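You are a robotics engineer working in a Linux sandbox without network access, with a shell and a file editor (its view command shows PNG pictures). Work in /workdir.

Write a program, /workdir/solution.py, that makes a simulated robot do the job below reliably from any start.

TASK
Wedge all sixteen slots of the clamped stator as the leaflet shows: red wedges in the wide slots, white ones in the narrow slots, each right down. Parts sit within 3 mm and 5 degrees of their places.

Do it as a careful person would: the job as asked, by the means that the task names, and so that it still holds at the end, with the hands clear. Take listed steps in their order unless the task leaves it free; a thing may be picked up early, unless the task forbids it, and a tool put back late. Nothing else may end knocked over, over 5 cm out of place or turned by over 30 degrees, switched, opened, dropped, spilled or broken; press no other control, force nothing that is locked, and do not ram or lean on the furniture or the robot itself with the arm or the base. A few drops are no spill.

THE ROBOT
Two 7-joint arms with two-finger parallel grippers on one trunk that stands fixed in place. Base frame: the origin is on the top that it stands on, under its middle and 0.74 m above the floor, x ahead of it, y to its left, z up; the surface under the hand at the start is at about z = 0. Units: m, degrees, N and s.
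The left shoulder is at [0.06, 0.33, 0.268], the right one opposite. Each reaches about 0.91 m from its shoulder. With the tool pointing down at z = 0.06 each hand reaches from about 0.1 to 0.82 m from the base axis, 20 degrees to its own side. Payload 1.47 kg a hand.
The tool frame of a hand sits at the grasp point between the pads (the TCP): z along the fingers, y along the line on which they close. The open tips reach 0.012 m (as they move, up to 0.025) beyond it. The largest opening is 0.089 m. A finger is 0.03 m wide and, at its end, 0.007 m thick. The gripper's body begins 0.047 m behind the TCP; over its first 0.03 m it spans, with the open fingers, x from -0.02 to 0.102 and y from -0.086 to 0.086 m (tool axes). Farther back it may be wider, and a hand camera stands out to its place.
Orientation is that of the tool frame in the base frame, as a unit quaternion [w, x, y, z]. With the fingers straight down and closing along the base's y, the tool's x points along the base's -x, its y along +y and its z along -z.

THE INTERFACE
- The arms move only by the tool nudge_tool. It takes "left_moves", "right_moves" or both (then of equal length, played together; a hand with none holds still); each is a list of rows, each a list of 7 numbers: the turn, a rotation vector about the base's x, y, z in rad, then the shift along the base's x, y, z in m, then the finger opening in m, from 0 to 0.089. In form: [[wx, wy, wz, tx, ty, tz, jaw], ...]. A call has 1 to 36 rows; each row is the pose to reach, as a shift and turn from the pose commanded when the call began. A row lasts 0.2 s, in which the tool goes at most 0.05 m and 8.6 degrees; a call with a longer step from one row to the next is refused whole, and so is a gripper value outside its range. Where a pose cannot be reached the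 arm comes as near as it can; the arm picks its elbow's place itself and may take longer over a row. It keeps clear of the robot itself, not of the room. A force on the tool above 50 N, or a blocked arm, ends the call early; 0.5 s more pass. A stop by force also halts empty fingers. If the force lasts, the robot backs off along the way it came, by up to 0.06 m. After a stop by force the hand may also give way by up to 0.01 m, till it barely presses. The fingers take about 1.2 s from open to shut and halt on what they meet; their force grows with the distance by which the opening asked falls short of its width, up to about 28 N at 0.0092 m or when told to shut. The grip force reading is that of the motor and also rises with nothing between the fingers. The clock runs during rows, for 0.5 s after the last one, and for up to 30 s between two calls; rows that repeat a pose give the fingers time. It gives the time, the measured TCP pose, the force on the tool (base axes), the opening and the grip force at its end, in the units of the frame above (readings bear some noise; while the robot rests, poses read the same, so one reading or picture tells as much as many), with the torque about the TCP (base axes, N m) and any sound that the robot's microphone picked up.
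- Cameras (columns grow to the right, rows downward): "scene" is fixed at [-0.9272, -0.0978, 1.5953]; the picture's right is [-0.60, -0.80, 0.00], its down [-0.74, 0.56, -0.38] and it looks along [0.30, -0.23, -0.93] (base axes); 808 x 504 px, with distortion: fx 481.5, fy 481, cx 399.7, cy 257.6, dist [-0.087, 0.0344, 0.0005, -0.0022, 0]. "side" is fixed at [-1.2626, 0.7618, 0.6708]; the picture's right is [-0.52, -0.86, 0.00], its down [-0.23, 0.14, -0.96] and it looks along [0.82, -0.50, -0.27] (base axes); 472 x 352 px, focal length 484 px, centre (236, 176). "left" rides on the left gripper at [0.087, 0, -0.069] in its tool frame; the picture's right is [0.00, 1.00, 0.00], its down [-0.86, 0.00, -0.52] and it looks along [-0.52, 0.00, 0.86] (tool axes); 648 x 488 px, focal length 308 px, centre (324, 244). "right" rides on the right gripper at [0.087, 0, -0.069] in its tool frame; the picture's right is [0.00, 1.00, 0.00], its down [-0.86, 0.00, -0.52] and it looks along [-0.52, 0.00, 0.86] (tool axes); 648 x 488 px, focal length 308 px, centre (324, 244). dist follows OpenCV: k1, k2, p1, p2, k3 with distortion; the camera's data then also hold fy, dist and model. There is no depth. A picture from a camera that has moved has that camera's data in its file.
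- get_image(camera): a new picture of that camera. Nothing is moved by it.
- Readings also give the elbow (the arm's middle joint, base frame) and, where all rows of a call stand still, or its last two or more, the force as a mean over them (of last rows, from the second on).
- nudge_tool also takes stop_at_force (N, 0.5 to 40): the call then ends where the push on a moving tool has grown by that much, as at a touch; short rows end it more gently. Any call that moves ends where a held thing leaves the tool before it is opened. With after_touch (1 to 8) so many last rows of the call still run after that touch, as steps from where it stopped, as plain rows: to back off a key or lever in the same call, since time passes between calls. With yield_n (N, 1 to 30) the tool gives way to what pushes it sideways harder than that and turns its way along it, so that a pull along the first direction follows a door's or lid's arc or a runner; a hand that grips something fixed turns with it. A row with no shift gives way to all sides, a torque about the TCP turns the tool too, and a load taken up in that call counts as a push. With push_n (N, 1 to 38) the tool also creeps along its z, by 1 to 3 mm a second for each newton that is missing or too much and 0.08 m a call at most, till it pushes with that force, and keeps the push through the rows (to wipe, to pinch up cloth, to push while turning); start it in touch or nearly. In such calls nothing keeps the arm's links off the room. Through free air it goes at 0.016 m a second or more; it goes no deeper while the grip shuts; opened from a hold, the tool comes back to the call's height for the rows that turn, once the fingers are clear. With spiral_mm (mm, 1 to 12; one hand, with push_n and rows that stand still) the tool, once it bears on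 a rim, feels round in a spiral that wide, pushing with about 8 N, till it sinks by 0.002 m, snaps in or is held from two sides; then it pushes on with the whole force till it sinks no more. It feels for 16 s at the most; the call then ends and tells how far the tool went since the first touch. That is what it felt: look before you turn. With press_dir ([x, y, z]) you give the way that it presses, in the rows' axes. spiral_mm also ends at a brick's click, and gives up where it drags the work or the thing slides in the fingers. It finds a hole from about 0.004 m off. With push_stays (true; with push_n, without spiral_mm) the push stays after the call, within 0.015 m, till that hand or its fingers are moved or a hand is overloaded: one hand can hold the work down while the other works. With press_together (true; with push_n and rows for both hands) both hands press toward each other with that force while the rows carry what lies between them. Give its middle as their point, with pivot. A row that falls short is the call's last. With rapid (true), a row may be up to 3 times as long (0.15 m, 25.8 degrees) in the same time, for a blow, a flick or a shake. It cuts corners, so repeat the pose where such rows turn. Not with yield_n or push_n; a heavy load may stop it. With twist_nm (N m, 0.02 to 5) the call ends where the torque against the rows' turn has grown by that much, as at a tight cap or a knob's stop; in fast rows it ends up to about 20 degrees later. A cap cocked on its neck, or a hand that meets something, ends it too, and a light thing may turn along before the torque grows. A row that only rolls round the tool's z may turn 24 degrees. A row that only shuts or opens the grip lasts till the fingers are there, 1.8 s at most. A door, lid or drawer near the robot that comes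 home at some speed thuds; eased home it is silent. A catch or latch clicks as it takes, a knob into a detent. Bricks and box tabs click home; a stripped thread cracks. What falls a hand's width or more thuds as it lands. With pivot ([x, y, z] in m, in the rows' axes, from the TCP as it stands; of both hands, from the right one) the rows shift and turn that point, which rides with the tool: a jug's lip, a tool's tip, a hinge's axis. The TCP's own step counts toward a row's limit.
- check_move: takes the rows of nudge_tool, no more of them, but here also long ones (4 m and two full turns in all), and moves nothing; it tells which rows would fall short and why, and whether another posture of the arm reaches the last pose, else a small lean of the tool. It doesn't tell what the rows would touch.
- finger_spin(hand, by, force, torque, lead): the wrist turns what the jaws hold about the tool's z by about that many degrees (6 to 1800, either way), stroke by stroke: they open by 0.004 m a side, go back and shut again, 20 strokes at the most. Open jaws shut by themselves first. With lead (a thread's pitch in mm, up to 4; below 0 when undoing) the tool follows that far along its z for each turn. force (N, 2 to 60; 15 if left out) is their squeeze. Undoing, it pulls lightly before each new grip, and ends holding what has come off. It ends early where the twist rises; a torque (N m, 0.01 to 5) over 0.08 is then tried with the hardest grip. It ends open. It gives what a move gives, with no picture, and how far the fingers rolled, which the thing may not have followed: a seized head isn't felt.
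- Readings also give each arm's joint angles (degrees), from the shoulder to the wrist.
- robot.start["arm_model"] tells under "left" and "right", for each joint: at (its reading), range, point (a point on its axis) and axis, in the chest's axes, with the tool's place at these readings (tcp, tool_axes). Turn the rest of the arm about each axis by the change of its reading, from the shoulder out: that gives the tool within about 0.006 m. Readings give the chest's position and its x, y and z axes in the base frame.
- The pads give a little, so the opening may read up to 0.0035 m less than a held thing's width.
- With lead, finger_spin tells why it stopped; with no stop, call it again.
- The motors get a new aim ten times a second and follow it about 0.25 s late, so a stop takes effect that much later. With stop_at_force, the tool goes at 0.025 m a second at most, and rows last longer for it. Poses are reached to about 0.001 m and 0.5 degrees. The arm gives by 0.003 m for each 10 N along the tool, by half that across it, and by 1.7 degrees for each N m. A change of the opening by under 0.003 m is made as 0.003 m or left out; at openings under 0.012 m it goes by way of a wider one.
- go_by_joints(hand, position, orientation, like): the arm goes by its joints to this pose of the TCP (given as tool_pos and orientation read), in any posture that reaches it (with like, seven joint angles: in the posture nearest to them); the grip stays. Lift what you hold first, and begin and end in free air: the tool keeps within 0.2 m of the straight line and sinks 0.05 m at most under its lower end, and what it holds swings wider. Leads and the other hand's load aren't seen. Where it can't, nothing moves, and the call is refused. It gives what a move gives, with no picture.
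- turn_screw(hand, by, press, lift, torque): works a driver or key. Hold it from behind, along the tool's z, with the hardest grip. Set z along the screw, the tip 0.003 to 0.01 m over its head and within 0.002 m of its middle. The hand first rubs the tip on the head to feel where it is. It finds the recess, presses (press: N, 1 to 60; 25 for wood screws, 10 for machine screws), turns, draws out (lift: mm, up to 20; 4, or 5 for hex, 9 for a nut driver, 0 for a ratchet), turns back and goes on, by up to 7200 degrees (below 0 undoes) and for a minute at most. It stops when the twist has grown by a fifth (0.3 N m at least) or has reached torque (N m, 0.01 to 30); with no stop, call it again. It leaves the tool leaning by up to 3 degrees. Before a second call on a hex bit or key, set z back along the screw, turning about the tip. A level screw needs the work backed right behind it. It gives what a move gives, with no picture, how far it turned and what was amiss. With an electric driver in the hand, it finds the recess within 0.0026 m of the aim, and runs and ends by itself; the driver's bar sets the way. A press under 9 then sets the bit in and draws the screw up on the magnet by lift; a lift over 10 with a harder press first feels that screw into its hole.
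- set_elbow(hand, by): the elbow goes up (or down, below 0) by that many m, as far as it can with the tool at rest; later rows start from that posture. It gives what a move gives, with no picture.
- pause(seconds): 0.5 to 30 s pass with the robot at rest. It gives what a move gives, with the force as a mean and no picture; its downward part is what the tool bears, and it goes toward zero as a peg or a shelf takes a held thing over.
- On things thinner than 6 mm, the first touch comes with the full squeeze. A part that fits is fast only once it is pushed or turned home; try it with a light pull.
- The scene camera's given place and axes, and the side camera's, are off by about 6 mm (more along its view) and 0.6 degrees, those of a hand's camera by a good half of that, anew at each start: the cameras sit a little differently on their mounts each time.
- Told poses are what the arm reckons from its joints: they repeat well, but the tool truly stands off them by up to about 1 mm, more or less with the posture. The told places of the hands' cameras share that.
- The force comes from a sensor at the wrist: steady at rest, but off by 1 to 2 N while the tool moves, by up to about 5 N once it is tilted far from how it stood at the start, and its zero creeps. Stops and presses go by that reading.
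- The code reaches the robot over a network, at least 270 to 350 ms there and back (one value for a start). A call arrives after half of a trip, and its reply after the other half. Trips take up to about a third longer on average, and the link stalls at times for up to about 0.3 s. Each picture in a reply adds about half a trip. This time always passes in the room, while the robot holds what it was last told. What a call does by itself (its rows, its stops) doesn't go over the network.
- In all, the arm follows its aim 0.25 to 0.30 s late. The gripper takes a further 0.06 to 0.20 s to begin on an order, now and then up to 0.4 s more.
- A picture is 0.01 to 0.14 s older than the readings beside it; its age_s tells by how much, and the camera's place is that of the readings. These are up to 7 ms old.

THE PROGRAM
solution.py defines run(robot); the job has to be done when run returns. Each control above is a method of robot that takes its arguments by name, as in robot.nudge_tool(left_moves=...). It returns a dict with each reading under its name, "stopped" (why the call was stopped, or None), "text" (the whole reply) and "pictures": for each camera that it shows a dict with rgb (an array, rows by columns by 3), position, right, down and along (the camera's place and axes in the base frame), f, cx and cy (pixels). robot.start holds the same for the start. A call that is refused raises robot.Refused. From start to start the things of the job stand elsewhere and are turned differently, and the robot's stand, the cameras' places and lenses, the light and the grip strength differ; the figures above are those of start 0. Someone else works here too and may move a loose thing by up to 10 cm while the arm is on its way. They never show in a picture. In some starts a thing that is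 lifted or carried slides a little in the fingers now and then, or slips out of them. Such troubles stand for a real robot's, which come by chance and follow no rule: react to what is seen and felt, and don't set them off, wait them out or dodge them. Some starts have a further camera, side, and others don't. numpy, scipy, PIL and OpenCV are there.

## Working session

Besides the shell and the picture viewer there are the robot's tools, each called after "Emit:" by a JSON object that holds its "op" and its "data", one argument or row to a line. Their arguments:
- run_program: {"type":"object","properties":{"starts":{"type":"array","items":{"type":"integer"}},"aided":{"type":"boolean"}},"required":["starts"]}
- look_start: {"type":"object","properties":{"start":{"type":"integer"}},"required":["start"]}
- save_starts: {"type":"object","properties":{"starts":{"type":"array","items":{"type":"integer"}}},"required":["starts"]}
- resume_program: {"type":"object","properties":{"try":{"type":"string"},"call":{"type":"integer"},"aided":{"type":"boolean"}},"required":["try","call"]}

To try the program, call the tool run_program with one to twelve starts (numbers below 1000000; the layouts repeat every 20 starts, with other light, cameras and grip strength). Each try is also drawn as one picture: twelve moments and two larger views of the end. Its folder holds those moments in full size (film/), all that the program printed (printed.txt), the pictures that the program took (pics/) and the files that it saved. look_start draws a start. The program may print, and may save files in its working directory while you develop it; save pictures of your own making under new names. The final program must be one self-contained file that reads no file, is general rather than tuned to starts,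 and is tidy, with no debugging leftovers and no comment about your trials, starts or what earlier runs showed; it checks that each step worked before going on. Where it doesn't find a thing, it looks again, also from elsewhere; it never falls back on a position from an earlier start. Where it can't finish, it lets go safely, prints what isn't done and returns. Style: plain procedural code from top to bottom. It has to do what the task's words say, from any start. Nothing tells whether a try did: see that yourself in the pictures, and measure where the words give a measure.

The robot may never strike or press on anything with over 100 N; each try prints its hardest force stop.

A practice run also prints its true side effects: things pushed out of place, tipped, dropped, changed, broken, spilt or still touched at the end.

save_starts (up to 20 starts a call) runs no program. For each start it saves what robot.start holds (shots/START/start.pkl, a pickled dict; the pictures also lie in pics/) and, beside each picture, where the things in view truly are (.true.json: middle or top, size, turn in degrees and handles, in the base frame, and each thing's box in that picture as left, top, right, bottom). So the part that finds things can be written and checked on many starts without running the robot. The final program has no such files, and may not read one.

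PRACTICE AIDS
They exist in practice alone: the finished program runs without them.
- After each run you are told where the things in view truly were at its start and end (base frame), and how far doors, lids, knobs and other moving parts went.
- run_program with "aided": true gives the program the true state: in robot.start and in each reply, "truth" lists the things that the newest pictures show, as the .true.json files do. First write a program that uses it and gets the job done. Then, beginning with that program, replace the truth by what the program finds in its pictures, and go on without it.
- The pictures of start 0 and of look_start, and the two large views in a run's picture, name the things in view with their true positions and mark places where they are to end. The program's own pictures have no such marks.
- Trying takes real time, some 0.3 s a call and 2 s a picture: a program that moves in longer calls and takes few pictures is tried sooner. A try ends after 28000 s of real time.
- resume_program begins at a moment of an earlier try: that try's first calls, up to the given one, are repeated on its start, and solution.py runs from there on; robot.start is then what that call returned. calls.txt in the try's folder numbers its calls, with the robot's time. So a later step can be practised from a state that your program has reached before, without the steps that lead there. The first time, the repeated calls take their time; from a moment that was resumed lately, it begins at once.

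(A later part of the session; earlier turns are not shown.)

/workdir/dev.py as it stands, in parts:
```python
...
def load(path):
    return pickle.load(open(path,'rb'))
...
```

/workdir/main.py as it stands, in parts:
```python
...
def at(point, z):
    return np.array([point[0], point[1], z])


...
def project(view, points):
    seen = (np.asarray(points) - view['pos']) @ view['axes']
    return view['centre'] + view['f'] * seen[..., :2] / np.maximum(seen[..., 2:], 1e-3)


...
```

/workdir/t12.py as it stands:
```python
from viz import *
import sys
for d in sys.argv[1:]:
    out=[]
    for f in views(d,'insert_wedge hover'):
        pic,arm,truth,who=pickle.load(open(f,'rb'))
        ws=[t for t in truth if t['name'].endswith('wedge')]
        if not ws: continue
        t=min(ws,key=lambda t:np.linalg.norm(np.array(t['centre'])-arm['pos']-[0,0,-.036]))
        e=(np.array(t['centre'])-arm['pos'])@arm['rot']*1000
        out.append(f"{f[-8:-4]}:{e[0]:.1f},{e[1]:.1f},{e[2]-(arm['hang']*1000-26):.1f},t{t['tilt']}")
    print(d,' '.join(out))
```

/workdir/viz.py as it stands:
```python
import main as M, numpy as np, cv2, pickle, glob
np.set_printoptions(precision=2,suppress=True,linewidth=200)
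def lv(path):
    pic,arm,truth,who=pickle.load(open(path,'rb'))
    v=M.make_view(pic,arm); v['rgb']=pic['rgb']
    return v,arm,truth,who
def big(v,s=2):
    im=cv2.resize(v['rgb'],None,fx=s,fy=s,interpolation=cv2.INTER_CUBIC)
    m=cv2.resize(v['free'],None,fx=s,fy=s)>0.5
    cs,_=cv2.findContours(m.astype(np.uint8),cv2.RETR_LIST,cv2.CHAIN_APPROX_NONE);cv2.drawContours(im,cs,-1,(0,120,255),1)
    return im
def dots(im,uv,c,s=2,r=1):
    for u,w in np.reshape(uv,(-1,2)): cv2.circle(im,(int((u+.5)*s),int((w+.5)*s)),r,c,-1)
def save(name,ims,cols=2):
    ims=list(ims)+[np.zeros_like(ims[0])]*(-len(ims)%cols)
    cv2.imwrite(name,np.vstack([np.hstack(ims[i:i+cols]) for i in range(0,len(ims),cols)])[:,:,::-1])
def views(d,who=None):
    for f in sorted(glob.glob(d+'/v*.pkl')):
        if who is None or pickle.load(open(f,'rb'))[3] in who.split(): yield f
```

View /workdir/start0/pics/000_scene.png

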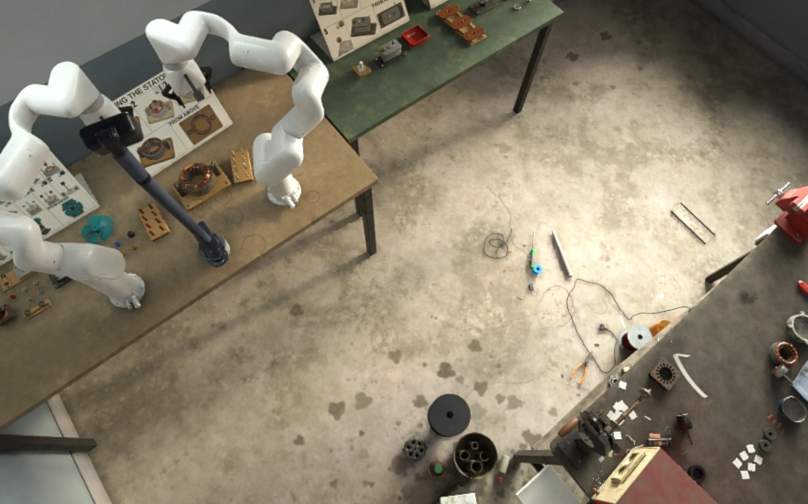

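View /workdir/start0/pics/000_left.png

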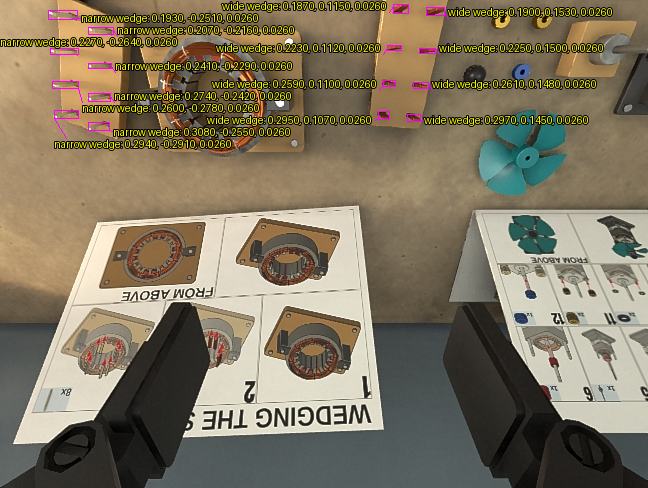

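```bash
cd /workdir && ls runs; ls runs/013_start2 | head -40; sed -n 1,140p runs/013_start2/log.txt | cut -c1-220
```

```text
002_start1
003_start0
004_start0
005_start0
006_start0
007_start0
009_start0
010_start1
010_start11
010_start4
011_start1
012_start14
013_start10
013_start2
013_start24
013_start31
013_start34
013_start5
013_start7
013_start9
calls.txt
film
film.png
log.txt
pics
printed.txt
sight_left.pkl
sight_right.pkl
solution.py
truth.pkl
v0002.pkl
v0004.pkl
v0009.pkl
v0011.pkl
v0013.pkl
v0015.pkl
v0017.pkl
v0019.pkl
v0021.pkl
v0023.pkl
v0027.pkl
v0032.pkl
v0036.pkl
v0041.pkl
v0045.pkl
v0047.pkl
v0049.pkl
v0053.pkl
v0058.pkl
v0062.pkl
v0067.pkl
v0071.pkl
v0076.pkl
v0080.pkl
v0085.pkl
v0089.pkl
v0094.pkl
v0102.pkl
v0104.pkl
v0106.pkl
1 2.5 nudge l travel<survey<find_stator [0.3594, 0.1597, 0.2999] F [-0.3, 0.2, 0.2] w 0.0889 [45, -3, -23, 108, 10, 102, -157]  
2 image left survey<find_stator
3 5.6 nudge r travel<survey<find_stator [0.3599, -0.1602, 0.2997] F [-0.1, 1.2, -0.2] w 0.0889 [94, -9, -68, 108, 5, 101, -152]  
4 image right survey<find_stator
       spot_winding -> [ 0.276 -0.036  0.078]
5 10.1 nudge l travel<park [0.3597, 0.3303, 0.4] F [0.0, 0.1, -0.1] w 0.0889 [27, -34, -17, 117, -10, 95, -108]  
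6 13.1 go_by l swing<park [0.241, 0.7201, 0.3997] F [0.1, 0.2, -0.2] w 0.0889 [-61, -7, -3, 97, 0, 90, -119]  
7 15.5 go_by l swing<park [-0.2445, 0.6338, 0.4001] F [0.1, 0.3, 0.0] w 0.0889 [-129, -7, -5, 96, 0, 91, -119]  
8 18.6 nudge r travel<calibrate [0.3109, -0.0367, 0.1498] F [0.1, 1.3, -0.7] w 0.0889 [97, 16, -62, 119, 30, 81, -159]  
9 image right calibrate
      fit grey [278.3545 -36.4151  -0.1301  73.865 ] 1.0
      fit grey [278.3545 -36.4151  -0.1301  73.8645] 1.0
10 22.1 nudge r travel<calibrate [0.2981, -0.0366, 0.1402] F [0.1, 0.1, -0.3] w 0.0889 [102, -16, -50, 143, -16, 48, -116]  
11 image right calibrate
      fit grey [274.7979 -36.9146  -0.0328  75.6737] 0.96
12 26.4 nudge r travel<calibrate [0.2832, -0.0548, 0.1903] F [0.0, -0.2, -0.2] w 0.0889 [86, -24, -33, 143, -15, 58, -51]  
13 image right calibrate
      fit grey [278.2039 -38.4025   0.0342  75.495 ] 0.98
14 30.2 nudge r travel<calibrate [0.2785, -0.0734, 0.1498] F [0.2, -1.0, -0.5] w 0.0889 [77, -41, -45, 168, -9, 24, -47]  
15 image right calibrate
      fit grey [278.5848 -42.9306  -0.1223  74.0705] 1.0
16 34.1 nudge r travel<calibrate [0.2646, -0.0573, 0.14] F [0.1, 0.2, -0.4] w 0.0889 [64, -18, -11, 150, -4, 47, 12]  
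17 image right calibrate
      fit grey [277.9262 -42.1357  -0.0137  75.1703] 0.99
18 37.3 nudge r travel<calibrate [0.278, -0.0624, 0.1397] F [-0.2, 0.2, -0.3] w 0.0889 [71, -17, -20, 149, -8, 47, -32]  
19 image right calibrate
      fit grey [278.5217 -39.6455  -0.0171  75.4372] 0.99
      calibrated [275.3348 -39.9962  -0.1678  69.6836] [-2.5769 -1.8674  5.3035  0.3132 -0.2487  0.0643]
20 43.1 nudge r travel<survey<find_block [0.2753, 0.0599, 0.3004] F [-0.4, 1.0, -0.5] w 0.0889 [88, 11, -44, 95, 28, 98, -137]  
21 image right survey<find_block
      fit warm [210.2943 161.3669  63.2234   0.    ] 0.89
      fit warm [ 193.6076 -226.6068   96.7962    0.    ] 0.96
       standing_wedges -> [1.8827 1.8773 2.9493 2.7509 3.1639 3.0488 3.3983 3.3719]
       find_block -> [0.2103 0.1614 1.1034]
22 51.8 nudge r travel<take_wedge [0.2502, 0.1197, 0.1] F [0.0, -0.3, -0.2] w 0.0179 [92, 15, -26, 122, 9, 44, -3]  
23 image right take_wedge
      fit warm [209.6248 161.329   63.1969   0.    ] 0.91
       standing_wedges -> [3.4583 3.2273 3.5333 3.2363 3.6543 3.6069 3.7431 3.7287]
24 55.5 nudge r take_wedge<wedge_slots [0.2491, 0.1205, 0.0618] F [0.2, 0.2, -0.2] w 0.0179 [90, 19, -23, 123, 12, 38, -5]  
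25 58.6 nudge r take_wedge<wedge_slots [0.2499, 0.1203, 0.0923] F [-0.5, 0.3, -0.2] w 0.0029 [91, 15, -24, 122, 9, 43, -3]  
       take_wedge -> True
26 62.1 nudge r travel<insert_wedge [0.3117, -0.0331, 0.1459] F [-0.6, 0.1, -0.7] w 0.0029 [86, -10, -35, 140, -8, 48, -44]  
27 image right insert_wedge
      truth [('wide', [0.312, -0.033, 0.11], -79.0, 0)]
      fit grey [275.2914 -39.8232  -0.1678  69.6836] 0.98
28 66.6 nudge r insert_wedge<wedge_slots [0.3117, -0.0323, 0.1111] F [-0.3, 0.1, -0.7] w 0.0029 [86, -5, -36, 143, -4, 41, -47]  
29 69.3 nudge r insert_wedge<wedge_slots [0.312, -0.0327, 0.1359] F [-0.1, 0.1, -0.6] w 0.0127 [85, -9, -35, 141, -7, 46, -45]  
       insert_wedge -> True
30 73.2 nudge r press_home<wedge_slots [0.3088, -0.0326, 0.102] F [-0.6, -0.4, 0.2] w 0.0 [85, -4, -35, 143, -4, 39, -48] stopped in row 13 (right hand): the force on the tool changed by as much as was asked; the command
       press_home -> True
31 77.7 nudge r travel<take_wedge [0.2663, 0.1537, 0.1001] F [0.1, 0.2, -0.1] w 0.0179 [89, 21, -24, 113, 11, 47, -4]  
32 image right take_wedge
      fit warm [209.9508 161.4266  63.104    0.    ] 0.91
       standing_wedges -> [0.0719 3.212  3.535  3.2069 3.507  3.4865 3.5316 3.6073]
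33 81.4 nudge r take_wedge<wedge_slots [0.2667, 0.1535, 0.0616] F [-0.7, 0.3, -0.4] w 0.0179 [87, 25, -22, 114, 13, 42, -5]  
34 84.1 nudge r take_wedge<wedge_slots [0.2667, 0.154, 0.0929] F [-0.3, 0.1, -0.3] w 0.0029 [90, 22, -25, 113, 12, 46, -5]  
       take_wedge -> True
35 89.5 nudge r travel<insert_wedge [0.2826, -0.0033, 0.1452] F [-0.4, -0.5, 0.0] w 0.0029 [85, -8, -29, 139, -5, 48, -108]  
36 image right insert_wedge
      truth [('wide', [0.283, -0.003, 0.11], -11.0, 0)]
      fit grey [275.0408 -39.9274  -0.1678  69.6836] 0.97
37 93.7 nudge r insert_wedge<wedge_slots [0.2823, -0.0035, 0.1108] F [-0.1, -0.1, -0.5] w 0.0029 [85, -3, -29, 142, -3, 41, -110]  
38 96.4 nudge r insert_wedge<wedge_slots [0.2823, -0.0039, 0.1351] F [-0.5, 0.0, -0.4] w 0.0127 [84, -7, -28, 140, -5, 46, -108]  
       insert_wedge -> True
39 100.3 nudge r press_home<wedge_slots [0.2822, -0.0063, 0.102] F [-0.7, -0.5, 1.0] w 0.0 [84, -3, -28, 143, -2, 39, -111] stopped in row 13 (right hand): the force on the tool changed by as much as was asked; the comma
       press_home -> True
40 106.6 nudge r travel<take_wedge [0.2172, 0.1366, 0.0998] F [-0.4, 0.2, -0.4] w 0.0179 [88, 14, -17, 121, 6, 44, 3]  
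41 image right take_wedge
      fit warm [209.946  161.1908  62.9082   0.    ] 0.93
       standing_wedges -> [-0.0044  0.1685  3.4476  3.1946  3.523   3.3307  3.5334  3.5513]
42 110.3 nudge r take_wedge<wedge_slots [0.2171, 0.1363, 0.0622] F [0.0, -0.1, -0.4] w 0.0179 [87, 19, -16, 122, 8, 38, 2]  
43 113.3 nudge r take_wedge<wedge_slots [0.2173, 0.1361, 0.0918] F [-0.4, 0.2, -0.2] w 0.0029 [87, 15, -16, 122, 6, 43, 3]  
       take_wedge -> True
44 116.7 nudge r travel<insert_wedge [0.2452, 0.0599, 0.1602] F [-0.4, -0.2, -0.3] w 0.0 [79, -2, -15, 131, 0, 50, -67] stopped in row 13 (right hand): the held thing left the tool; the commanded pose is now the measured
45 image right insert_wedge
      truth [('wide', [0.262, 0.09, 0.002], -63.0, 90)]
46 120.3 nudge r travel<insert_wedge [0.2451, 0.0603, 0.2005] F [0.1, -0.2, 0.0] w 0.0884 [79, -5, -14, 127, -1, 57, -67]  
47 image right insert_wedge
      truth [('wide', [0.262, 0.09, 0.002], -63.0, 90)]
       insert_wedge -> False
48 126.4 nudge r travel<take_wedge [0.2348, 0.1699, 0.0994] F [-0.2, -0.3, -0.1] w 0.0179 [82, 20, -12, 112, 6, 47, 3]  
49 image right take_wedge
      truth [('wide', [0.262, 0.09, 0.002], -63.0, 90)]
      fit warm [209.75   161.1165  62.774    0.    ] 0.87
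       standing_wedges -> [ 0.     -0.0265  0.0183  3.223   3.5757  3.278   3.4079  3.4578]
50 130.1 nudge r take_wedge<wedge_slots [0.2344, 0.1697, 0.0622] F [-0.6, -0.2, -0.1] w 0.0179 [81, 24, -11, 114, 7, 41, 2]  
51 133.1 nudge r take_wedge<wedge_slots [0.2347, 0.17, 0.0921] F [0.3, 0.4, -0.5] w 0.0029 [81, 21, -11, 113, 5, 45, 3]  
       take_wedge -> True
52 139.1 nudge r travel<insert_wedge [0.2677, -0.0038, 0.1456] F [-0.2, 0.1, -0.7] w 0.0029 [75, -9, -17, 141, -3, 47, -130]  
53 image right insert_wedge
      truth [('wide', [0.267, -0.004, 0.11], 11.0, 0), ('wide', [0.262, 0.09, 0.002], -63.0, 90)]
      fit grey [275.2116 -40.0769  -0.1678  69.6836] 0.92
54 143.3 nudge r insert_wedge<wedge_slots [0.2681, -0.0035, 0.1122] F [-0.4, 0.0, -0.4] w 0.0029 [75, -5, -17, 143, -2, 41, -131]  
55 145.8 nudge r insert_wedge<wedge_slots [0.2683, -0.0032, 0.1361] F [0.0, -0.1, -0.4] w 0.0127 [74, -8, -17, 142, -3, 46, -130]  
       insert_wedge -> True
56 149.7 nudge r press_home<wedge_slots [0.2691, -0.0062, 0.1023] F [-0.4, -0.8, 1.0] w 0.0 [74, -4, -17, 144, -1, 39, -132] stopped in row 13 (right hand): the force on the tool changed by as much as was asked; the comm
       press_home -> True
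57 157.0 nudge r travel<take_wedge [0.1851, 0.1528, 0.0996] F [-0.1, -0.3, -0.2] w 0.0179 [79, 15, -4, 120, 1, 44, 11]  
58 image right take_wedge
      truth [('wide', [0.262, 0.09, 0.002], -63.0, 90)]
      fit warm [209.7168 161.0965  62.9385   0.    ] 0.89
       standing_wedges -> [-0.0872 -0.0895  0.0054  0.2626  3.4229  3.2319  3.5331  3.2837]
59 160.7 nudge r take_wedge<wedge_slots [0.1855, 0.152, 0.0616] F [-0.1, 0.0, 0.0] w 0.0179 [79, 19, -4, 121, 1, 39, 11]  
60 163.6 nudge r take_wedge<wedge_slots [0.1852, 0.152, 0.0922] F [0.0, 0.1, -0.8] w 0.0029 [79, 16, -3, 120, 1, 43, 11]  
       take_wedge -> True
61 167.3 nudge r travel<insert_wedge [0.2393, -0.0322, 0.1453] F [0.1, -0.2, -0.1] w 0.0029 [72, -17, -13, 148, -5, 48, -15]  
62 image right insert_wedge
      truth [('wide', [0.239, -0.032, 0.11], -101.0, 0), ('wide', [0.262, 0.09, 0.002], -63.0, 90)]
      fit grey [275.147  -40.2572  -0.1678  69.6836] 0.83
63 171.8 nudge r insert_wedge<wedge_slots [0.2386, -0.0331, 0.1112] F [-0.6, 0.0, -1.0] w 0.0029 [72, -12, -13, 151, -4, 41, -16]  
64 174.3 nudge r insert_wedge<wedge_slots [0.2384, -0.033, 0.1357] F [-0.5, -0.2, -0.5] w 0.0127 [71, -16, -13, 149, -4, 46, -16]  
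       insert_wedge -> True
65 178.2 nudge r press_home<wedge_slots [0.2425, -0.0329, 0.1021] F [-0.2, -0.8, 1.6] w 0.0 [71, -11, -13, 151, -3, 39, -17] stopped in row 13 (right hand): the force on the tool changed by as much as was asked; the comm
       press_home -> True
66 183.1 nudge r travel<take_wedge [0.2024, 0.1862, 0.0999] F [0.1, -0.2, -0.5] w 0.0179 [78, 21, -4, 111, 2, 47, 10]  
67 image right take_wedge
      truth [('wide', [0.262, 0.09, 0.002], -63.0, 90)]
      fit warm [209.7427 160.8951  62.9315   0.    ] 0.9
       standing_wedges -> [-0.0418 -0.1192  0.0048 -0.0057  0.1077  3.3291  3.4456  3.3856]
68 186.8 nudge r take_wedge<wedge_slots [0.2021, 0.1859, 0.0619] F [-0.2, 0.0, -0.4] w 0.0179 [78, 25, -3, 112, 2, 42, 10]  
69 189.5 nudge r take_wedge<wedge_slots [0.2022, 0.1866, 0.0921] F [0.1, -0.3, -0.3] w 0.0029 [77, 22, -3, 111, 1, 46, 10]  
       take_wedge -> True
70 193.4 nudge r travel<insert_wedge [0.2387, -0.0476, 0.1455] F [-0.4, -0.2, -0.5] w 0.0029 [71, -20, -13, 151, -6, 48, -38]  
71 image right insert_wedge
      truth [('wide', [0.239, -0.047, 0.11], -79.0, 0), ('wide', [0.262, 0.09, 0.002], -63.0, 90)]
      fit grey [275.1931 -40.2798  -0.1678  69.6836] 0.84
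72 197.7 nudge r insert_wedge<wedge_slots [0.2387, -0.0472, 0.1112] F [-0.4, -0.4, 0.0] w 0.0029 [71, -15, -14, 153, -5, 41, -39]  
73 200.2 nudge r insert_wedge<wedge_slots [0.2383, -0.0477, 0.1357] F [0.0, -0.1, -0.5] w 0.0127 [70, -18, -13, 151, -5, 46, -39]  
       insert_wedge -> True
74 204.1 nudge r press_home<wedge_slots [0.2418, -0.0463, 0.1021] F [-0.2, -0.4, 0.5] w 0.0 [70, -13, -13, 153, -4, 39, -40] stopped in row 13 (right hand): the force on the tool changed by as much as was asked; the comm
       press_home -> True
75 209.3 nudge r travel<take_wedge [0.1534, 0.1687, 0.1] F [-0.2, 0.1, -0.4] w 0.0179 [78, 16, 0, 118, 0, 45, 17]  
76 image right take_wedge
      truth [('wide', [0.262, 0.09, 0.002], -63.0, 90)]
      fit warm [209.7495 161.1209  62.897    0.    ] 0.91
       standing_wedges -> [-0.005  -0.0021 -0.0021 -0.0065  0.08    0.3628  3.5518  3.3095]
77 212.9 nudge r take_wedge<wedge_slots [0.1527, 0.1688, 0.0614] F [-0.6, 0.0, 0.0] w 0.0179 [78, 21, 1, 119, 0, 40, 17]  
78 215.9 nudge r take_wedge<wedge_slots [0.1528, 0.1685, 0.0924] F [-0.3, -0.1, -0.2] w 0.0029 [77, 17, 1, 118, 0, 44, 17]  
       take_wedge -> True
79 221.8 nudge r travel<insert_wedge [0.268, -0.0763, 0.1449] F [-0.1, 0.1, -0.3] w 0.0029 [70, -22, -19, 152, -10, 49, -109]  
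```

```bash
cd /workdir && python3 t12.py runs/013_* runs/010_*; for s in 24 7 10; do echo == $s; grep -B3 -A8 "left the tool" runs/013_start$s/log.txt | cut -c1-230; done; echo; head -24 runs/013_start10/log.txt | cut -c1-300
```

```text
runs/013_start10 0086:-0.1,-0.3,-0.2,t0 0095:0.5,0.5,0.1,t0 0104:0.5,-0.1,-0.2,t0 0113:-0.5,-0.1,1.2,t0 0122:-0.2,0.0,-0.2,t0 0131:-0.3,-0.1,-0.1,t0 0140:0.1,0.3,0.2,t0
runs/013_start2 0027:0.1,0.4,0.1,t0 0036:-0.2,0.5,-0.4,t0 0045:-72.1,-15.0,71.8,t0 0047:-72.8,-14.9,112.1,t0 0053:0.7,-0.1,-0.6,t0 0062:0.1,-0.2,-0.3,t0 0071:0.6,0.6,-0.4,t0 0080:0.2,0.3,0.5,t0 0089:-0.9,0.4,0.7,t0 0122:-0.9,-0.1,0.3,t0 0131:0.0,-0.7,0.5,t0 0140:-0.5,-0.5,0.9,t0 0149:0.3,0.3,-0.3,t0 0158:-0.3,-0.3,-0.3,t0 0167:-0.5,-0.1,-0.5,t0
runs/013_start24 0035:-0.2,0.1,-0.4,t0 0045:-0.4,-0.3,0.1,t0 0054:-0.2,-0.4,-0.4,t1 0063:-0.9,-0.6,-0.4,t0 0072:-0.5,-0.7,0.0,t0 0081:-0.4,-0.4,-0.8,t0 0090:-0.6,0.1,-0.5,t0 0121:-1.0,0.6,0.1,t0 0130:-1.2,0.7,-0.4,t0 0139:-1.8,-0.0,-0.0,t0 0148:-0.4,-0.2,-0.4,t0 0157:-0.5,0.2,0.5,t0 0166:-0.3,-0.4,-0.3,t0 0176:0.1,0.4,2.0,t0 0187:0.7,0.2,0.5,t0
runs/013_start31 0029:-0.7,0.1,0.8,t0 0031:-0.3,0.5,0.2,t0 0034:0.2,0.6,-0.2,t0 0037:0.4,-0.3,0.2,t1 0040:0.2,-0.1,0.0,t2 0043:0.4,0.3,-0.1,t2 0046:0.2,-0.0,0.1,t2 0049:0.5,-0.2,0.2,t2
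runs/013_start34 0029:-0.2,0.3,-0.1,t0 0038:0.3,0.6,-0.3,t0 0047:0.3,-0.3,0.1,t0 0056:0.6,0.1,-0.7,t0 0065:0.0,0.2,-0.7,t0 0074:0.5,-0.3,0.2,t0 0083:1.1,-0.6,0.3,t0 0092:1.3,0.4,-0.2,t0 0123:4.6,0.2,-0.3,t0 0125:5.7,-0.1,0.3,t0 0128:5.7,-0.0,-0.3,t1 0131:4.9,-0.2,0.4,t1 0134:5.2,-0.1,0.2,t2 0137:4.7,0.2,0.1,t2 0147:8.9,-0.1,-0.9,t0 0149:9.7,0.4,-0.0,t1 0152:8.5,-0.3,-0.3,t2 0155:8.3,0.1,-0.1,t3 0158:8.6,-0.2,-0.3,t3 0161:8.3,-0.3,-0.2,t3 0164:8.2,0.2,-0.9,t4 0167:7.9,-0.1,-0.5,t5
runs/013_start5 0027:-0.4,0.1,-0.4,t0 0037:-0.5,-0.0,-0.4,t0 0046:-0.4,0.1,0.4,t0 0055:0.1,0.6,0.3,t0 0064:-0.2,0.3,-0.1,t0 0075:-1.7,-0.0,-0.2,t0 0077:-1.4,-0.4,-0.1,t0 0080:-1.7,0.2,-0.1,t0 0092:-1.2,0.2,0.4,t0 0102:-0.6,0.4,-0.1,t0 0133:-0.3,-0.2,0.1,t0 0142:0.2,-0.4,0.0,t0 0151:0.4,0.0,0.1,t0 0161:0.1,0.0,0.5,t0 0171:0.3,-0.4,0.4,t0 0181:-0.7,-0.1,-0.4,t0 0190:-0.2,0.2,-0.1,t0 0199:0.2,0.0,-0.9,t0
runs/013_start7 0027:-0.3,0.3,-0.1,t0 0036:-0.6,-0.4,-0.4,t0 0045:-0.4,-0.3,-0.1,t1 0054:0.8,-0.1,-0.6,t0 0063:-0.7,0.2,0.5,t0 0072:-0.1,-0.2,0.6,t0 0081:-0.3,0.1,0.5,t0 0090:-0.7,0.2,-0.4,t0 0127:4.2,1.4,-0.6,t0 0129:4.9,1.1,-0.1,t1 0132:3.8,1.1,-0.3,t1 0135:4.6,1.8,-0.3,t2 0138:4.2,1.7,-0.2,t2 0141:4.1,1.2,-0.2,t2 0152:8.9,1.3,-0.2,t0 0154:8.6,1.1,0.0,t0 0157:9.2,1.1,0.1,t0 0160:9.2,1.0,0.0,t1 0163:8.9,1.3,0.0,t1 0166:8.5,0.6,0.1,t1 0169:8.8,0.7,0.0,t1 0172:8.8,1.4,0.0,t1
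runs/013_start9 0027:-0.7,0.2,-0.1,t0 0036:-0.3,-0.1,0.1,t0 0045:0.1,0.2,-0.6,t0 0054:0.9,0.5,-0.2,t0 0063:-0.9,0.1,-0.8,t1 0072:0.9,-0.0,-0.2,t0 0081:0.3,-0.6,-0.3,t0 0090:0.4,0.4,0.3,t0 0121:-1.6,-0.8,0.5,t0 0130:-1.1,-1.0,0.1,t0 0139:-1.9,0.4,1.2,t0 0148:-1.8,0.3,0.4,t0 0157:-1.1,-0.3,-0.9,t0 0166:-1.0,-0.6,-0.3,t1
runs/010_start1 0025:-1.2,0.3,-0.5,t0 0034:-1.1,-0.4,0.2,t0 0043:-1.4,0.5,-0.4,t0 0052:0.3,0.2,0.4,t0 0061:-1.2,0.1,0.5,t0 0070:-0.2,0.5,-0.2,t0 0079:-0.3,-0.3,-0.2,t0 0088:-0.3,0.5,-1.6,t0 0115:0.3,0.0,-0.2,t0 0124:0.0,0.4,-0.1,t0 0134:-0.1,-0.1,-0.2,t0 0145:-0.3,-0.2,0.2,t0 0155:0.4,-0.8,0.4,t0 0164:1.0,0.3,0.3,t0 0174:-0.1,0.0,-0.2,t0 0185:-0.2,0.0,-1.2,t0
runs/010_start11 0025:-0.2,-0.7,0.1,t0 0040:0.2,0.7,-0.5,t0 0051:-0.1,-0.0,0.0,t0 0061:-0.4,0.1,-0.6,t0 0071:0.4,-0.5,0.0,t0 0082:-0.4,0.5,-0.2,t0 0202:-0.5,-0.1,0.7,t0 0211:-0.3,-0.3,0.1,t0 0220:-2.2,-0.1,0.6,t0 0222:-1.0,0.1,0.4,t1 0232:-1.7,-0.1,0.1,t0 0241:-1.1,-0.2,0.7,t0 0250:-0.5,-0.5,0.2,t0 0259:-1.2,-0.2,-0.7,t0 0268:-1.4,-0.0,0.2,t0
runs/010_start4 0025:0.3,-0.3,-0.1,t0 0034:0.0,-0.5,0.6,t0 0043:-0.5,-0.8,0.1,t0 0052:0.6,-0.5,-0.4,t0 0061:-0.1,-0.0,0.1,t0 0070:0.2,-0.5,-1.2,t0 0167:-0.1,-0.9,-0.8,t0 0176:0.4,-0.3,-0.1,t0 0186:-0.9,-0.1,-0.8,t0 0195:-0.3,-0.6,0.2,t0 0205:0.1,-0.2,-0.1,t0 0214:1.2,-0.0,-0.1,t0 0224:-1.7,0.1,0.3,t0 0233:0.6,-0.1,-0.5,t0
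== 24
24 55.3 nudge r take_wedge<wedge_slots [0.2658, 0.2537, 0.0624] F [-0.1, -0.1, -0.3] w 0.0185 [65, 39, 6, 89, -5, 51, 11]  
25 57.2 nudge r take_wedge<wedge_slots [0.2658, 0.2538, 0.0626] F [0.1, 0.1, 0.0] w 0.0029 [65, 39, 6, 89, -5, 51, 11]  
26 60.2 nudge r take_wedge<wedge_slots [0.3, 0.2341, 0.0625] F [-0.6, 1.4, 2.1] w 0.0029 [62, 38, 6, 91, -4, 50, 7]  
27 61.8 nudge r take_wedge<wedge_slots [0.2995, 0.2342, 0.0916] F [0.1, 0.1, -0.5] w 0.0 [61, 35, 6, 90, -4, 54, 7] stopped in row 5 (right hand): the held thing left the tool; the commanded pose is now the measured one 
28 64.7 nudge r take_wedge<wedge_slots [0.2993, 0.2339, 0.1199] F [-0.1, 0.0, -0.3] w 0.0889 [61, 33, 6, 88, -4, 57, 7]  
29 image right take_wedge
      truth [('wide', [0.211, 0.292, 0.026], -125.0, 5), ('wide', [0.189, 0.261, 0.026], -124.0, 5), ('wide', [0.241, 0.272, 0.026], -125.0, 5), ('wide', [0.219, 0.241, 0.026], -125.0, 5), ('wide', [0.271, 0.252, 0.026], -125.0, 5
       take_wedge -> False
30 69.5 nudge r travel<take_wedge [0.2825, 0.1998, 0.0999] F [0.2, 0.4, 0.0] w 0.0185 [60, 28, 7, 101, -4, 50, 7]  
31 image right take_wedge
      truth [('wide', [0.211, 0.292, 0.026], -125.0, 5), ('wide', [0.189, 0.261, 0.026], -124.0, 5), ('wide', [0.241, 0.272, 0.026], -125.0, 5), ('wide', [0.219, 0.241, 0.026], -125.0, 5), ('wide', [0.271, 0.252, 0.026], -125.0, 5
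      fit warm [245.1078 247.3238  55.2288   0.    ] 0.93
== 7
      fit warm [ 211.3928 -143.7469   81.4474    0.    ] 0.58
       standing_wedges -> [5.4262 5.4087 2.952  3.1437 1.4408 2.8766 0.4347 2.2463]
118 326.8 nudge l take_wedge<wedge_slots [0.2672, -0.1335, 0.062] F [-0.4, -0.2, 0.1] w 0.0176 [39, 23, 27, 119, -16, 41, -21]  
119 330.1 nudge l take_wedge<wedge_slots [0.2673, -0.1326, 0.0922] F [-0.2, 0.6, 0.1] w 0.0 [37, 19, 29, 118, -13, 45, -23] stopped in row 7 (left hand): the held thing left the tool; the commanded pose is now the measured one 
120 333.0 nudge l take_wedge<wedge_slots [0.2671, -0.1324, 0.1204] F [-0.3, 0.4, -0.2] w 0.089 [36, 16, 30, 117, -11, 48, -24]  
121 image left take_wedge
      truth [('narr', [0.264, -0.14, 0.026], -98.0, 5)]
       take_wedge -> False
122 337.9 nudge l travel<take_wedge [0.2322, -0.1279, 0.0998] F [-0.2, 0.7, 0.2] w 0.0179 [38, 16, 32, 122, -12, 44, -20]  
123 image left take_wedge
      truth [('narr', [0.264, -0.14, 0.026], -98.0, 5)]
      fit warm [ 211.3711 -144.4307   81.3707    0.    ] 0.57
== 10
       standing_wedges -> [3.3028 3.0613 3.333  3.2169 3.3353 3.1372 2.5275 2.6458]
76 141.2 nudge l take_wedge<wedge_slots [0.3452, -0.2942, 0.1228] F [0.0, -0.1, 0.3] w 0.0176 [57, 48, 12, 65, -9, 64, -7]  
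77 145.1 nudge l take_wedge<wedge_slots [0.3451, -0.2967, 0.0616] F [-0.1, -0.2, 0.4] w 0.0176 [58, 52, 11, 67, -10, 57, -5]  
78 148.0 nudge l take_wedge<wedge_slots [0.3449, -0.2966, 0.0922] F [0.1, 0.1, 0.1] w 0.0 [58, 50, 11, 66, -9, 60, -5] stopped in row 7 (left hand): the held thing left the tool; the commanded pose is now the measured one 
79 151.1 nudge l take_wedge<wedge_slots [0.3448, -0.2965, 0.1202] F [0.0, 0.0, 0.2] w 0.0888 [58, 48, 12, 64, -9, 64, -5]  
80 image left take_wedge
       take_wedge -> False
81 155.9 nudge l travel<take_wedge [0.3357, -0.2596, 0.0999] F [-0.1, 0.3, 0.1] w 0.0184 [56, 43, 12, 76, -9, 61, -5]  
82 image left take_wedge
      fit warm [ 288.524  -292.3275  104.801     0.    ] 0.92
       standing_wedges -> [3.8001 3.6588 3.675  3.6925 2.0461 3.5034 1.8749 2.1956]
83 159.5 nudge l take_wedge<wedge_slots [0.3363, -0.2598, 0.0618] F [-0.1, 0.2, 0.3] w 0.0184 [56, 46, 11, 77, -10, 56, -4]  

1 2.8 nudge l travel<survey<find_stator [0.3596, 0.1594, 0.3001] F [-1.0, 1.1, 0.4] w 0.0888 [5, -3, 15, 108, 11, 102, -159]  
2 image left survey<find_stator
3 6.2 nudge r travel<survey<find_stator [0.3602, -0.1597, 0.2997] F [0.2, -0.1, 0.1] w 0.0888 [-83, -53, 70, 103, 40, 125, 160]  
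4 image right survey<find_stator
       spot_winding -> [ 0.322 -0.092  0.078]
5 10.7 nudge l travel<park [0.3602, 0.3301, 0.3999] F [-0.4, -0.1, 0.1] w 0.0888 [-12, -32, 8, 117, 4, 94, -125]  
6 13.6 go_by l swing<park [0.2425, 0.7192, 0.3996] F [-0.2, -0.2, 0.1] w 0.0888 [-61, -7, -3, 97, 0, 90, -119]  
7 16.0 go_by l swing<park [-0.2437, 0.6338, 0.3998] F [-0.1, -0.2, 0.1] w 0.0888 [-128, -8, -5, 97, 0, 90, -119]  
8 18.7 nudge r travel<calibrate [0.3571, -0.092, 0.1501] F [0.3, -0.1, 0.0] w 0.0888 [-81, -73, 80, 112, 62, 121, 161]  
9 image right calibrate
      fit grey [324.2214 -90.5544  -0.2901  69.3652] 1.0
      fit grey [324.2212 -90.5544  -0.2899  69.3654] 1.0
10 22.6 nudge r travel<calibrate [0.3444, -0.0912, 0.14] F [0.1, -0.1, -0.2] w 0.0888 [-47, -67, 73, 138, 63, 83, 171]  
11 image right calibrate
      fit grey [324.2812 -90.7503  -0.2222  69.1053] 0.98
12 25.1 nudge r travel<calibrate [0.3434, -0.0917, 0.1902] F [0.3, 0.0, 0.2] w 0.0888 [-50, -72, 65, 134, 60, 93, 175]  right hand out of reach, approached as far as the arm can: row 5 (row 5: the arm would meet the robot's body; short by 0.003 m and 10.0 degrees)
13 image right calibrate
      fit grey [324.0021 -91.2569  -0.2719  68.853 ] 0.99
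14 26.8 nudge r travel<calibrate [0.3434, -0.0917, 0.1901] F [0.3, -0.3, 0.0] w 0.0888 [-50, -72, 65, 134, 60, 93, 175]  right hand out of reach, approached as far as the arm can: row 1 (row 1: the arm would meet the robot's body; short by 0.003 m and 7.0 degrees)
15 image right calibrate
      fit grey [324.0337 -91.2263  -0.2642  68.7279] 0.99
16 28.5 nudge r travel<calibrate [0.3434, -0.0917, 0.1901] F [0.0, -0.1, 0.2] w 0.0888 [-50, -72, 65, 134, 60, 93, 175]  right hand out of reach, approached as far as the arm can: row 1 (row 1: the arm would meet the robot's body; short by 0.002 m and 7.0 degrees)
17 image right calibrate
      fit grey [324.026  -91.223   -0.2555  68.7365] 0.99
```

```bash
cd /workdir && python3 -c "
import pickle,glob
for f in sorted(glob.glob('shots/*/start.pkl'),key=lambda f:int(f.split('/')[1])):
    s=pickle.load(open(f,'rb'))
    print(f.split('/')[1],s['left_tool_pos'],[int(a) for a in s['left_joint angles']],s['right_tool_pos'],[int(a) for a in s['right_joint angles']], s['arm_model']['left']['point'][0])
print(s['arm_model']['right'])
"; cat x1.py | head -60
```

```text
0 [0.3194, 0.0329, 0.3809] [39, -15, 7, 107, 2, 87, -133] [0.3136, -0.2343, 0.3751] [61, -44, -23, 125, -16, 96, -137] [0.06, 0.33, 0.0]
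1 [0.3826, 0.0824, 0.3049] [42, -14, -4, 118, -1, 75, -141] [0.3316, -0.2081, 0.3557] [62, -40, -25, 126, -16, 90, -137] [0.06, 0.33, 0.0]
2 [0.3757, 0.1094, 0.3388] [50, -18, -12, 117, -4, 81, -141] [0.4108, -0.2128, 0.3114] [79, -34, -46, 123, -24, 82, -138] [0.06, 0.33, 0.0]
3 [0.3866, 0.0642, 0.3057] [40, -11, 0, 116, 0, 75, -140] [0.3918, -0.2455, 0.3333] [74, -40, -42, 123, -25, 89, -139] [0.06, 0.33, 0.0]
4 [0.3559, 0.2952, 0.3645] [56, -43, -31, 124, -20, 94, -148] [0.3859, -0.0673, 0.3207] [37, -11, 1, 114, 0, 77, -141] [0.06, 0.33, 0.0]
5 [0.4377, 0.1499, 0.2753] [72, -15, -42, 120, -10, 71, -145] [0.3751, -0.1122, 0.3155] [54, -19, -16, 121, -5, 77, -140] [0.06, 0.33, 0.0]
6 [0.3885, 0.2509, 0.2913] [79, -47, -47, 130, -32, 86, -134] [0.4503, -0.1071, 0.2829] [30, -5, 0, 114, 0, 71, -150] [0.06, 0.33, 0.0]
7 [0.3901, 0.2501, 0.353] [69, -37, -38, 120, -22, 90, -142] [0.3792, -0.0968, 0.3511] [53, -16, -14, 113, -4, 82, -140] [0.06, 0.33, 0.0]
8 [0.4375, 0.1512, 0.2929] [40, -12, -13, 118, -2, 73, -152] [0.418, -0.1984, 0.2819] [80, -31, -48, 125, -23, 77, -138] [0.06, 0.33, 0.0]
9 [0.3845, 0.0732, 0.2942] [46, -12, -7, 119, -1, 73, -140] [0.3254, -0.2177, 0.3618] [61, -41, -24, 126, -16, 92, -138] [0.06, 0.33, 0.0]
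10 [0.5021, 0.0167, 0.3131] [16, 13, 22, 87, -5, 80, -141] [0.3622, -0.3596, 0.357] [-52, -41, 30, 124, 19, 92, 152] [0.06, 0.33, 0.0]
11 [0.3231, 0.2206, 0.3665] [63, -42, -24, 125, -16, 93, -137] [0.4538, -0.0913, 0.271] [25, -3, 5, 113, 0, 69, -149] [0.06, 0.33, 0.0]
12 [0.4242, 0.1863, 0.2957] [39, -17, -15, 123, -4, 73, -154] [0.3708, -0.1245, 0.366] [58, -21, -20, 114, -7, 86, -139] [0.06, 0.33, 0.0]
13 [0.4278, 0.1766, 0.2798] [74, -22, -44, 123, -16, 73, -143] [0.3729, -0.1219, 0.3682] [58, -20, -19, 113, -7, 86, -139] [0.06, 0.33, 0.0]
14 [0.3955, 0.2403, 0.3446] [69, -35, -38, 121, -21, 88, -143] [0.3785, -0.1012, 0.3303] [53, -17, -15, 117, -4, 79, -140] [0.06, 0.33, 0.0]
15 [0.3806, 0.2631, 0.3491] [80, -47, -42, 122, -30, 96, -135] [0.3874, -0.0559, 0.3061] [35, -10, 3, 115, 0, 75, -140] [0.06, 0.33, 0.0]
16 [0.4192, 0.1962, 0.3156] [38, -19, -15, 121, -5, 77, -154] [0.3639, -0.1451, 0.3513] [58, -25, -21, 119, -9, 84, -139] [0.06, 0.33, 0.0]
17 [0.4156, 0.2045, 0.2894] [83, -35, -50, 125, -26, 80, -136] [0.3781, -0.1015, 0.3652] [46, -16, -8, 111, -2, 85, -141] [0.06, 0.33, 0.0]
18 [0.3887, 0.0473, 0.3094] [32, -9, 7, 113, 1, 75, -140] [0.3256, -0.2185, 0.3702] [62, -41, -24, 124, -15, 93, -137] [0.06, 0.33, 0.0]
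19 [0.3869, 0.0624, 0.3296] [32, -11, 5, 112, 1, 78, -141] [0.3921, -0.246, 0.3085] [74, -41, -43, 127, -27, 85, -138] [0.06, 0.33, 0.0]
20 [0.3872, 0.06, 0.2999] [35, -10, 3, 116, 0, 73, -141] [0.3324, -0.2072, 0.3522] [61, -39, -24, 126, -15, 90, -138] [0.06, 0.33, 0.0]
21 [0.3754, 0.1119, 0.326] [50, -19, -13, 119, -4, 79, -141] [0.3518, -0.1714, 0.3252] [61, -32, -24, 127, -13, 82, -138] [0.06, 0.33, 0.0]
23 [0.3879, 0.0542, 0.3376] [33, -9, 6, 109, 1, 80, -140] [0.3642, -0.2856, 0.3303] [70, -49, -39, 128, -28, 93, -139] [0.06, 0.33, 0.0]
25 [0.347, 0.1826, 0.3372] [61, -34, -24, 126, -14, 85, -138] [0.3505, -0.1749, 0.343] [62, -32, -24, 124, -13, 85, -138] [0.06, 0.33, 0.0]
27 [0.3878, 0.2538, 0.3513] [82, -46, -44, 120, -30, 95, -134] [0.3837, -0.0789, 0.3559] [43, -13, -5, 109, -1, 83, -141] [0.06, 0.33, 0.0]
29 [0.3762, 0.1086, 0.3556] [49, -18, -12, 114, -3, 83, -141] [0.4061, -0.2218, 0.2958] [78, -36, -46, 126, -26, 81, -138] [0.06, 0.33, 0.0]
30 [0.4626, 0.0138, 0.3735] [25, 8, 14, 83, -2, 88, -140] [0.4178, -0.3327, 0.2897] [-58, -36, 44, 128, 25, 80, 155] [0.06, 0.33, 0.0]
32 [0.4226, 0.1886, 0.2844] [38, -17, -15, 125, -4, 72, -154] [0.4307, -0.1704, 0.2971] [82, -24, -49, 120, -18, 77, -140] [0.06, 0.33, 0.0]
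33 [0.3557, 0.1646, 0.3399] [53, -28, -18, 124, -8, 83, -141] [0.3576, -0.161, 0.368] [59, -28, -21, 118, -10, 88, -139] [0.06, 0.33, 0.0]
35 [0.408, 0.2183, 0.277] [82, -38, -50, 128, -29, 79, -135] [0.38, -0.0944, 0.3766] [47, -15, -9, 108, -2, 86, -141] [0.06, 0.33, 0.0]
36 [0.4106, 0.213, 0.2899] [37, -22, -16, 127, -6, 73, -155] [0.3575, -0.1605, 0.3523] [63, -29, -25, 121, -12, 86, -137] [0.06, 0.33, 0.0]
37 [0.4624, 0.3054, 0.2813] [73, -31, -57, 121, -26, 77, -153] [0.4402, -0.1447, 0.2854] [83, -17, -50, 118, -14, 73, -141] [0.06, 0.33, 0.0]
38 [0.3897, 0.0346, 0.3032] [32, -7, 8, 112, 1, 74, -139] [0.3715, -0.2762, 0.3573] [72, -46, -38, 122, -27, 96, -139] [0.06, 0.33, 0.0]
40 [0.4625, 0.0268, 0.2753] [23, 5, 14, 103, -1, 71, -141] [0.4294, -0.4033, 0.3342] [-61, -27, 39, 118, 17, 83, 152] [0.06, 0.33, 0.0]
45 [0.408, 0.2177, 0.2716] [37, -22, -16, 130, -6, 71, -156] [0.3649, -0.1426, 0.3383] [60, -25, -22, 121, -9, 82, -138] [0.06, 0.33, 0.0]
49 [0.3855, 0.0684, 0.3222] [46, -12, -6, 114, -1, 77, -139] [0.4132, -0.3077, 0.2908] [63, -38, -45, 128, -27, 81, -150] [0.06, 0.33, 0.0]
52 [0.3532, 0.1692, 0.3472] [61, -31, -24, 123, -12, 85, -138] [0.423, -0.1877, 0.3058] [82, -29, -48, 120, -22, 80, -138] [0.06, 0.33, 0.0]
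53 [0.3553, 0.1644, 0.3398] [61, -30, -24, 124, -12, 84, -138] [0.3682, -0.1335, 0.345] [60, -23, -21, 119, -8, 83, -138] [0.06, 0.33, 0.0]
57 [0.418, 0.1979, 0.2839] [38, -19, -15, 126, -5, 72, -154] [0.3674, -0.1362, 0.3311] [61, -24, -23, 121, -9, 81, -138] [0.06, 0.33, 0.0]
58 [0.3846, 0.0726, 0.3262] [46, -12, -7, 114, -1, 78, -140] [0.3256, -0.218, 0.3664] [61, -41, -24, 125, -15, 93, -137] [0.06, 0.33, 0.0]
{'at': [61.86, -41.44, -24.41, 125.4, -15.95, 93.35, -137.91], 'range': [[-175.0, 175.0], [-116.0, 118.0], [-175.0, 175.0], [-3.0, 181.0], [-175.0, 175.0], [-95.0, 178.0], [-175.0, 175.0]], 'point': [[0.06, -0.33, 0.0], [0.06, -0.33, 0.0], [-0.0314, -0.501, 0.2197], [0.0046, -0.4796, 0.2513], [0.2692, -0.2688, 0.3453], [0.2692, -0.2688, 0.3453], [0.3255, -0.2179, 0.2482]], 'axis': [[0.0, 0.0, 1.0], [-0.8818, 0.4716, 0.0], [-0.3121, -0.5836, 0.7497], [-0.6569, 0.7026, 0.2735], [0.7403, 0.6699, 0.057], [-0.6709, 0.7415, -0.0009], [-0.0005, -0.0016, -1.0]], 'slides': [False, False, False, False, False, False, False], 'tcp': [0.3255, -0.2182, 0.0984], 'tool_axes': [[-1.0, -0.0008, 0.0005], [-0.0008, 1.0, -0.0016], [-0.0005, -0.0016, -1.0]]}
def fk(robot, name, q):
    m = robot.start['arm_model'][name]
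    Rm, t = np.eye(3), np.zeros(3)
    for a, p, ax, v in zip(m['at'], m['point'], m['axis'], q):
        r = Rotation.from_rotvec(np.radians(v - a) * np.array(ax)).as_matrix()
        t = t + Rm @ (np.array(p) - r @ p); Rm = Rm @ r
    return Rm @ m['tcp'] + t + robot.start['chest position'], Rm @ np.array(m['tool_axes']).T
def _TEST(robot):
    import re
    R, L = new_arm(robot, 'right', -1), new_arm(robot, 'left', 1)
    first = True
    park(robot, L)
    for j1, j2 in ((-30,-5),(-60,-5),(-90,-5),(-120,-5),(-150,-5),(-120,15)):
        q = [j1, j2, 0, 90, 0, 90+j2, -120]
        p, rot = fk(robot, 'left', q)
        x, y, z, w = Rotation.from_matrix(rot).as_quat()
        robot.go_by_joints(hand='left', position=p.tolist(), orientation=[w, x, y, z], like=q)
        if first:
            travel(robot, R, np.array([.27,.12,.25]), (np.radians(-90),0,0), AJAR)
        robot.get_image(camera='scene')
        _log('PARK', j1, j2, p)
        for d, yw in ((-15,-117),(-35,-117),(-35,63),(-50,-71),(-50,-251),(-50,-100),(-65,-251),(-65,-90)):
            res=[]
            for z in (0.16,0.062):
                rows=[]
                ds=[.2,.17,.16,.15,.14,.13,.12,.11,.10]
                w=Rotation.from_matrix(attitude((np.radians(yw),0,0))@attitude(R['angles']).T).as_rotvec()
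                for r in ds:
                    rows.append([*w,*(at(L['shoulder']+r*heading(np.radians(d)),z)-R['aim']),AJAR])
                t=robot.r.check_move(right_moves=np.array(rows).tolist())['text']
                first=False
                m=re.search(r'rows? (\d+)[^:]*: ([^;]*)',t)
                res.append((ds[int(m.group(1))-1],m.group(2)[-4:]) if m else 'ok')
            _log('  ',d,yw,res)
```

```bash
cd /workdir && cat > t15.py <<'EOF'
from viz import *
ims=[]
for d in ['runs/013_start5','runs/013_start2','runs/013_start9','runs/013_start7']:
    for f in views(d,'run'):
        v,arm,truth,who=lv(f)
        c=M.project(v,M.at(arm['stator'],.07)).astype(int)
        ims.append(cv2.resize(v['rgb'][c[1]-115:c[1]+115,c[0]-115:c[0]+115],None,fx=1.7,fy=1.7,interpolation=cv2.INTER_CUBIC))
save('view/a.png',ims,4)
EOF
python3 t15.py
```

```text
(no output)
```

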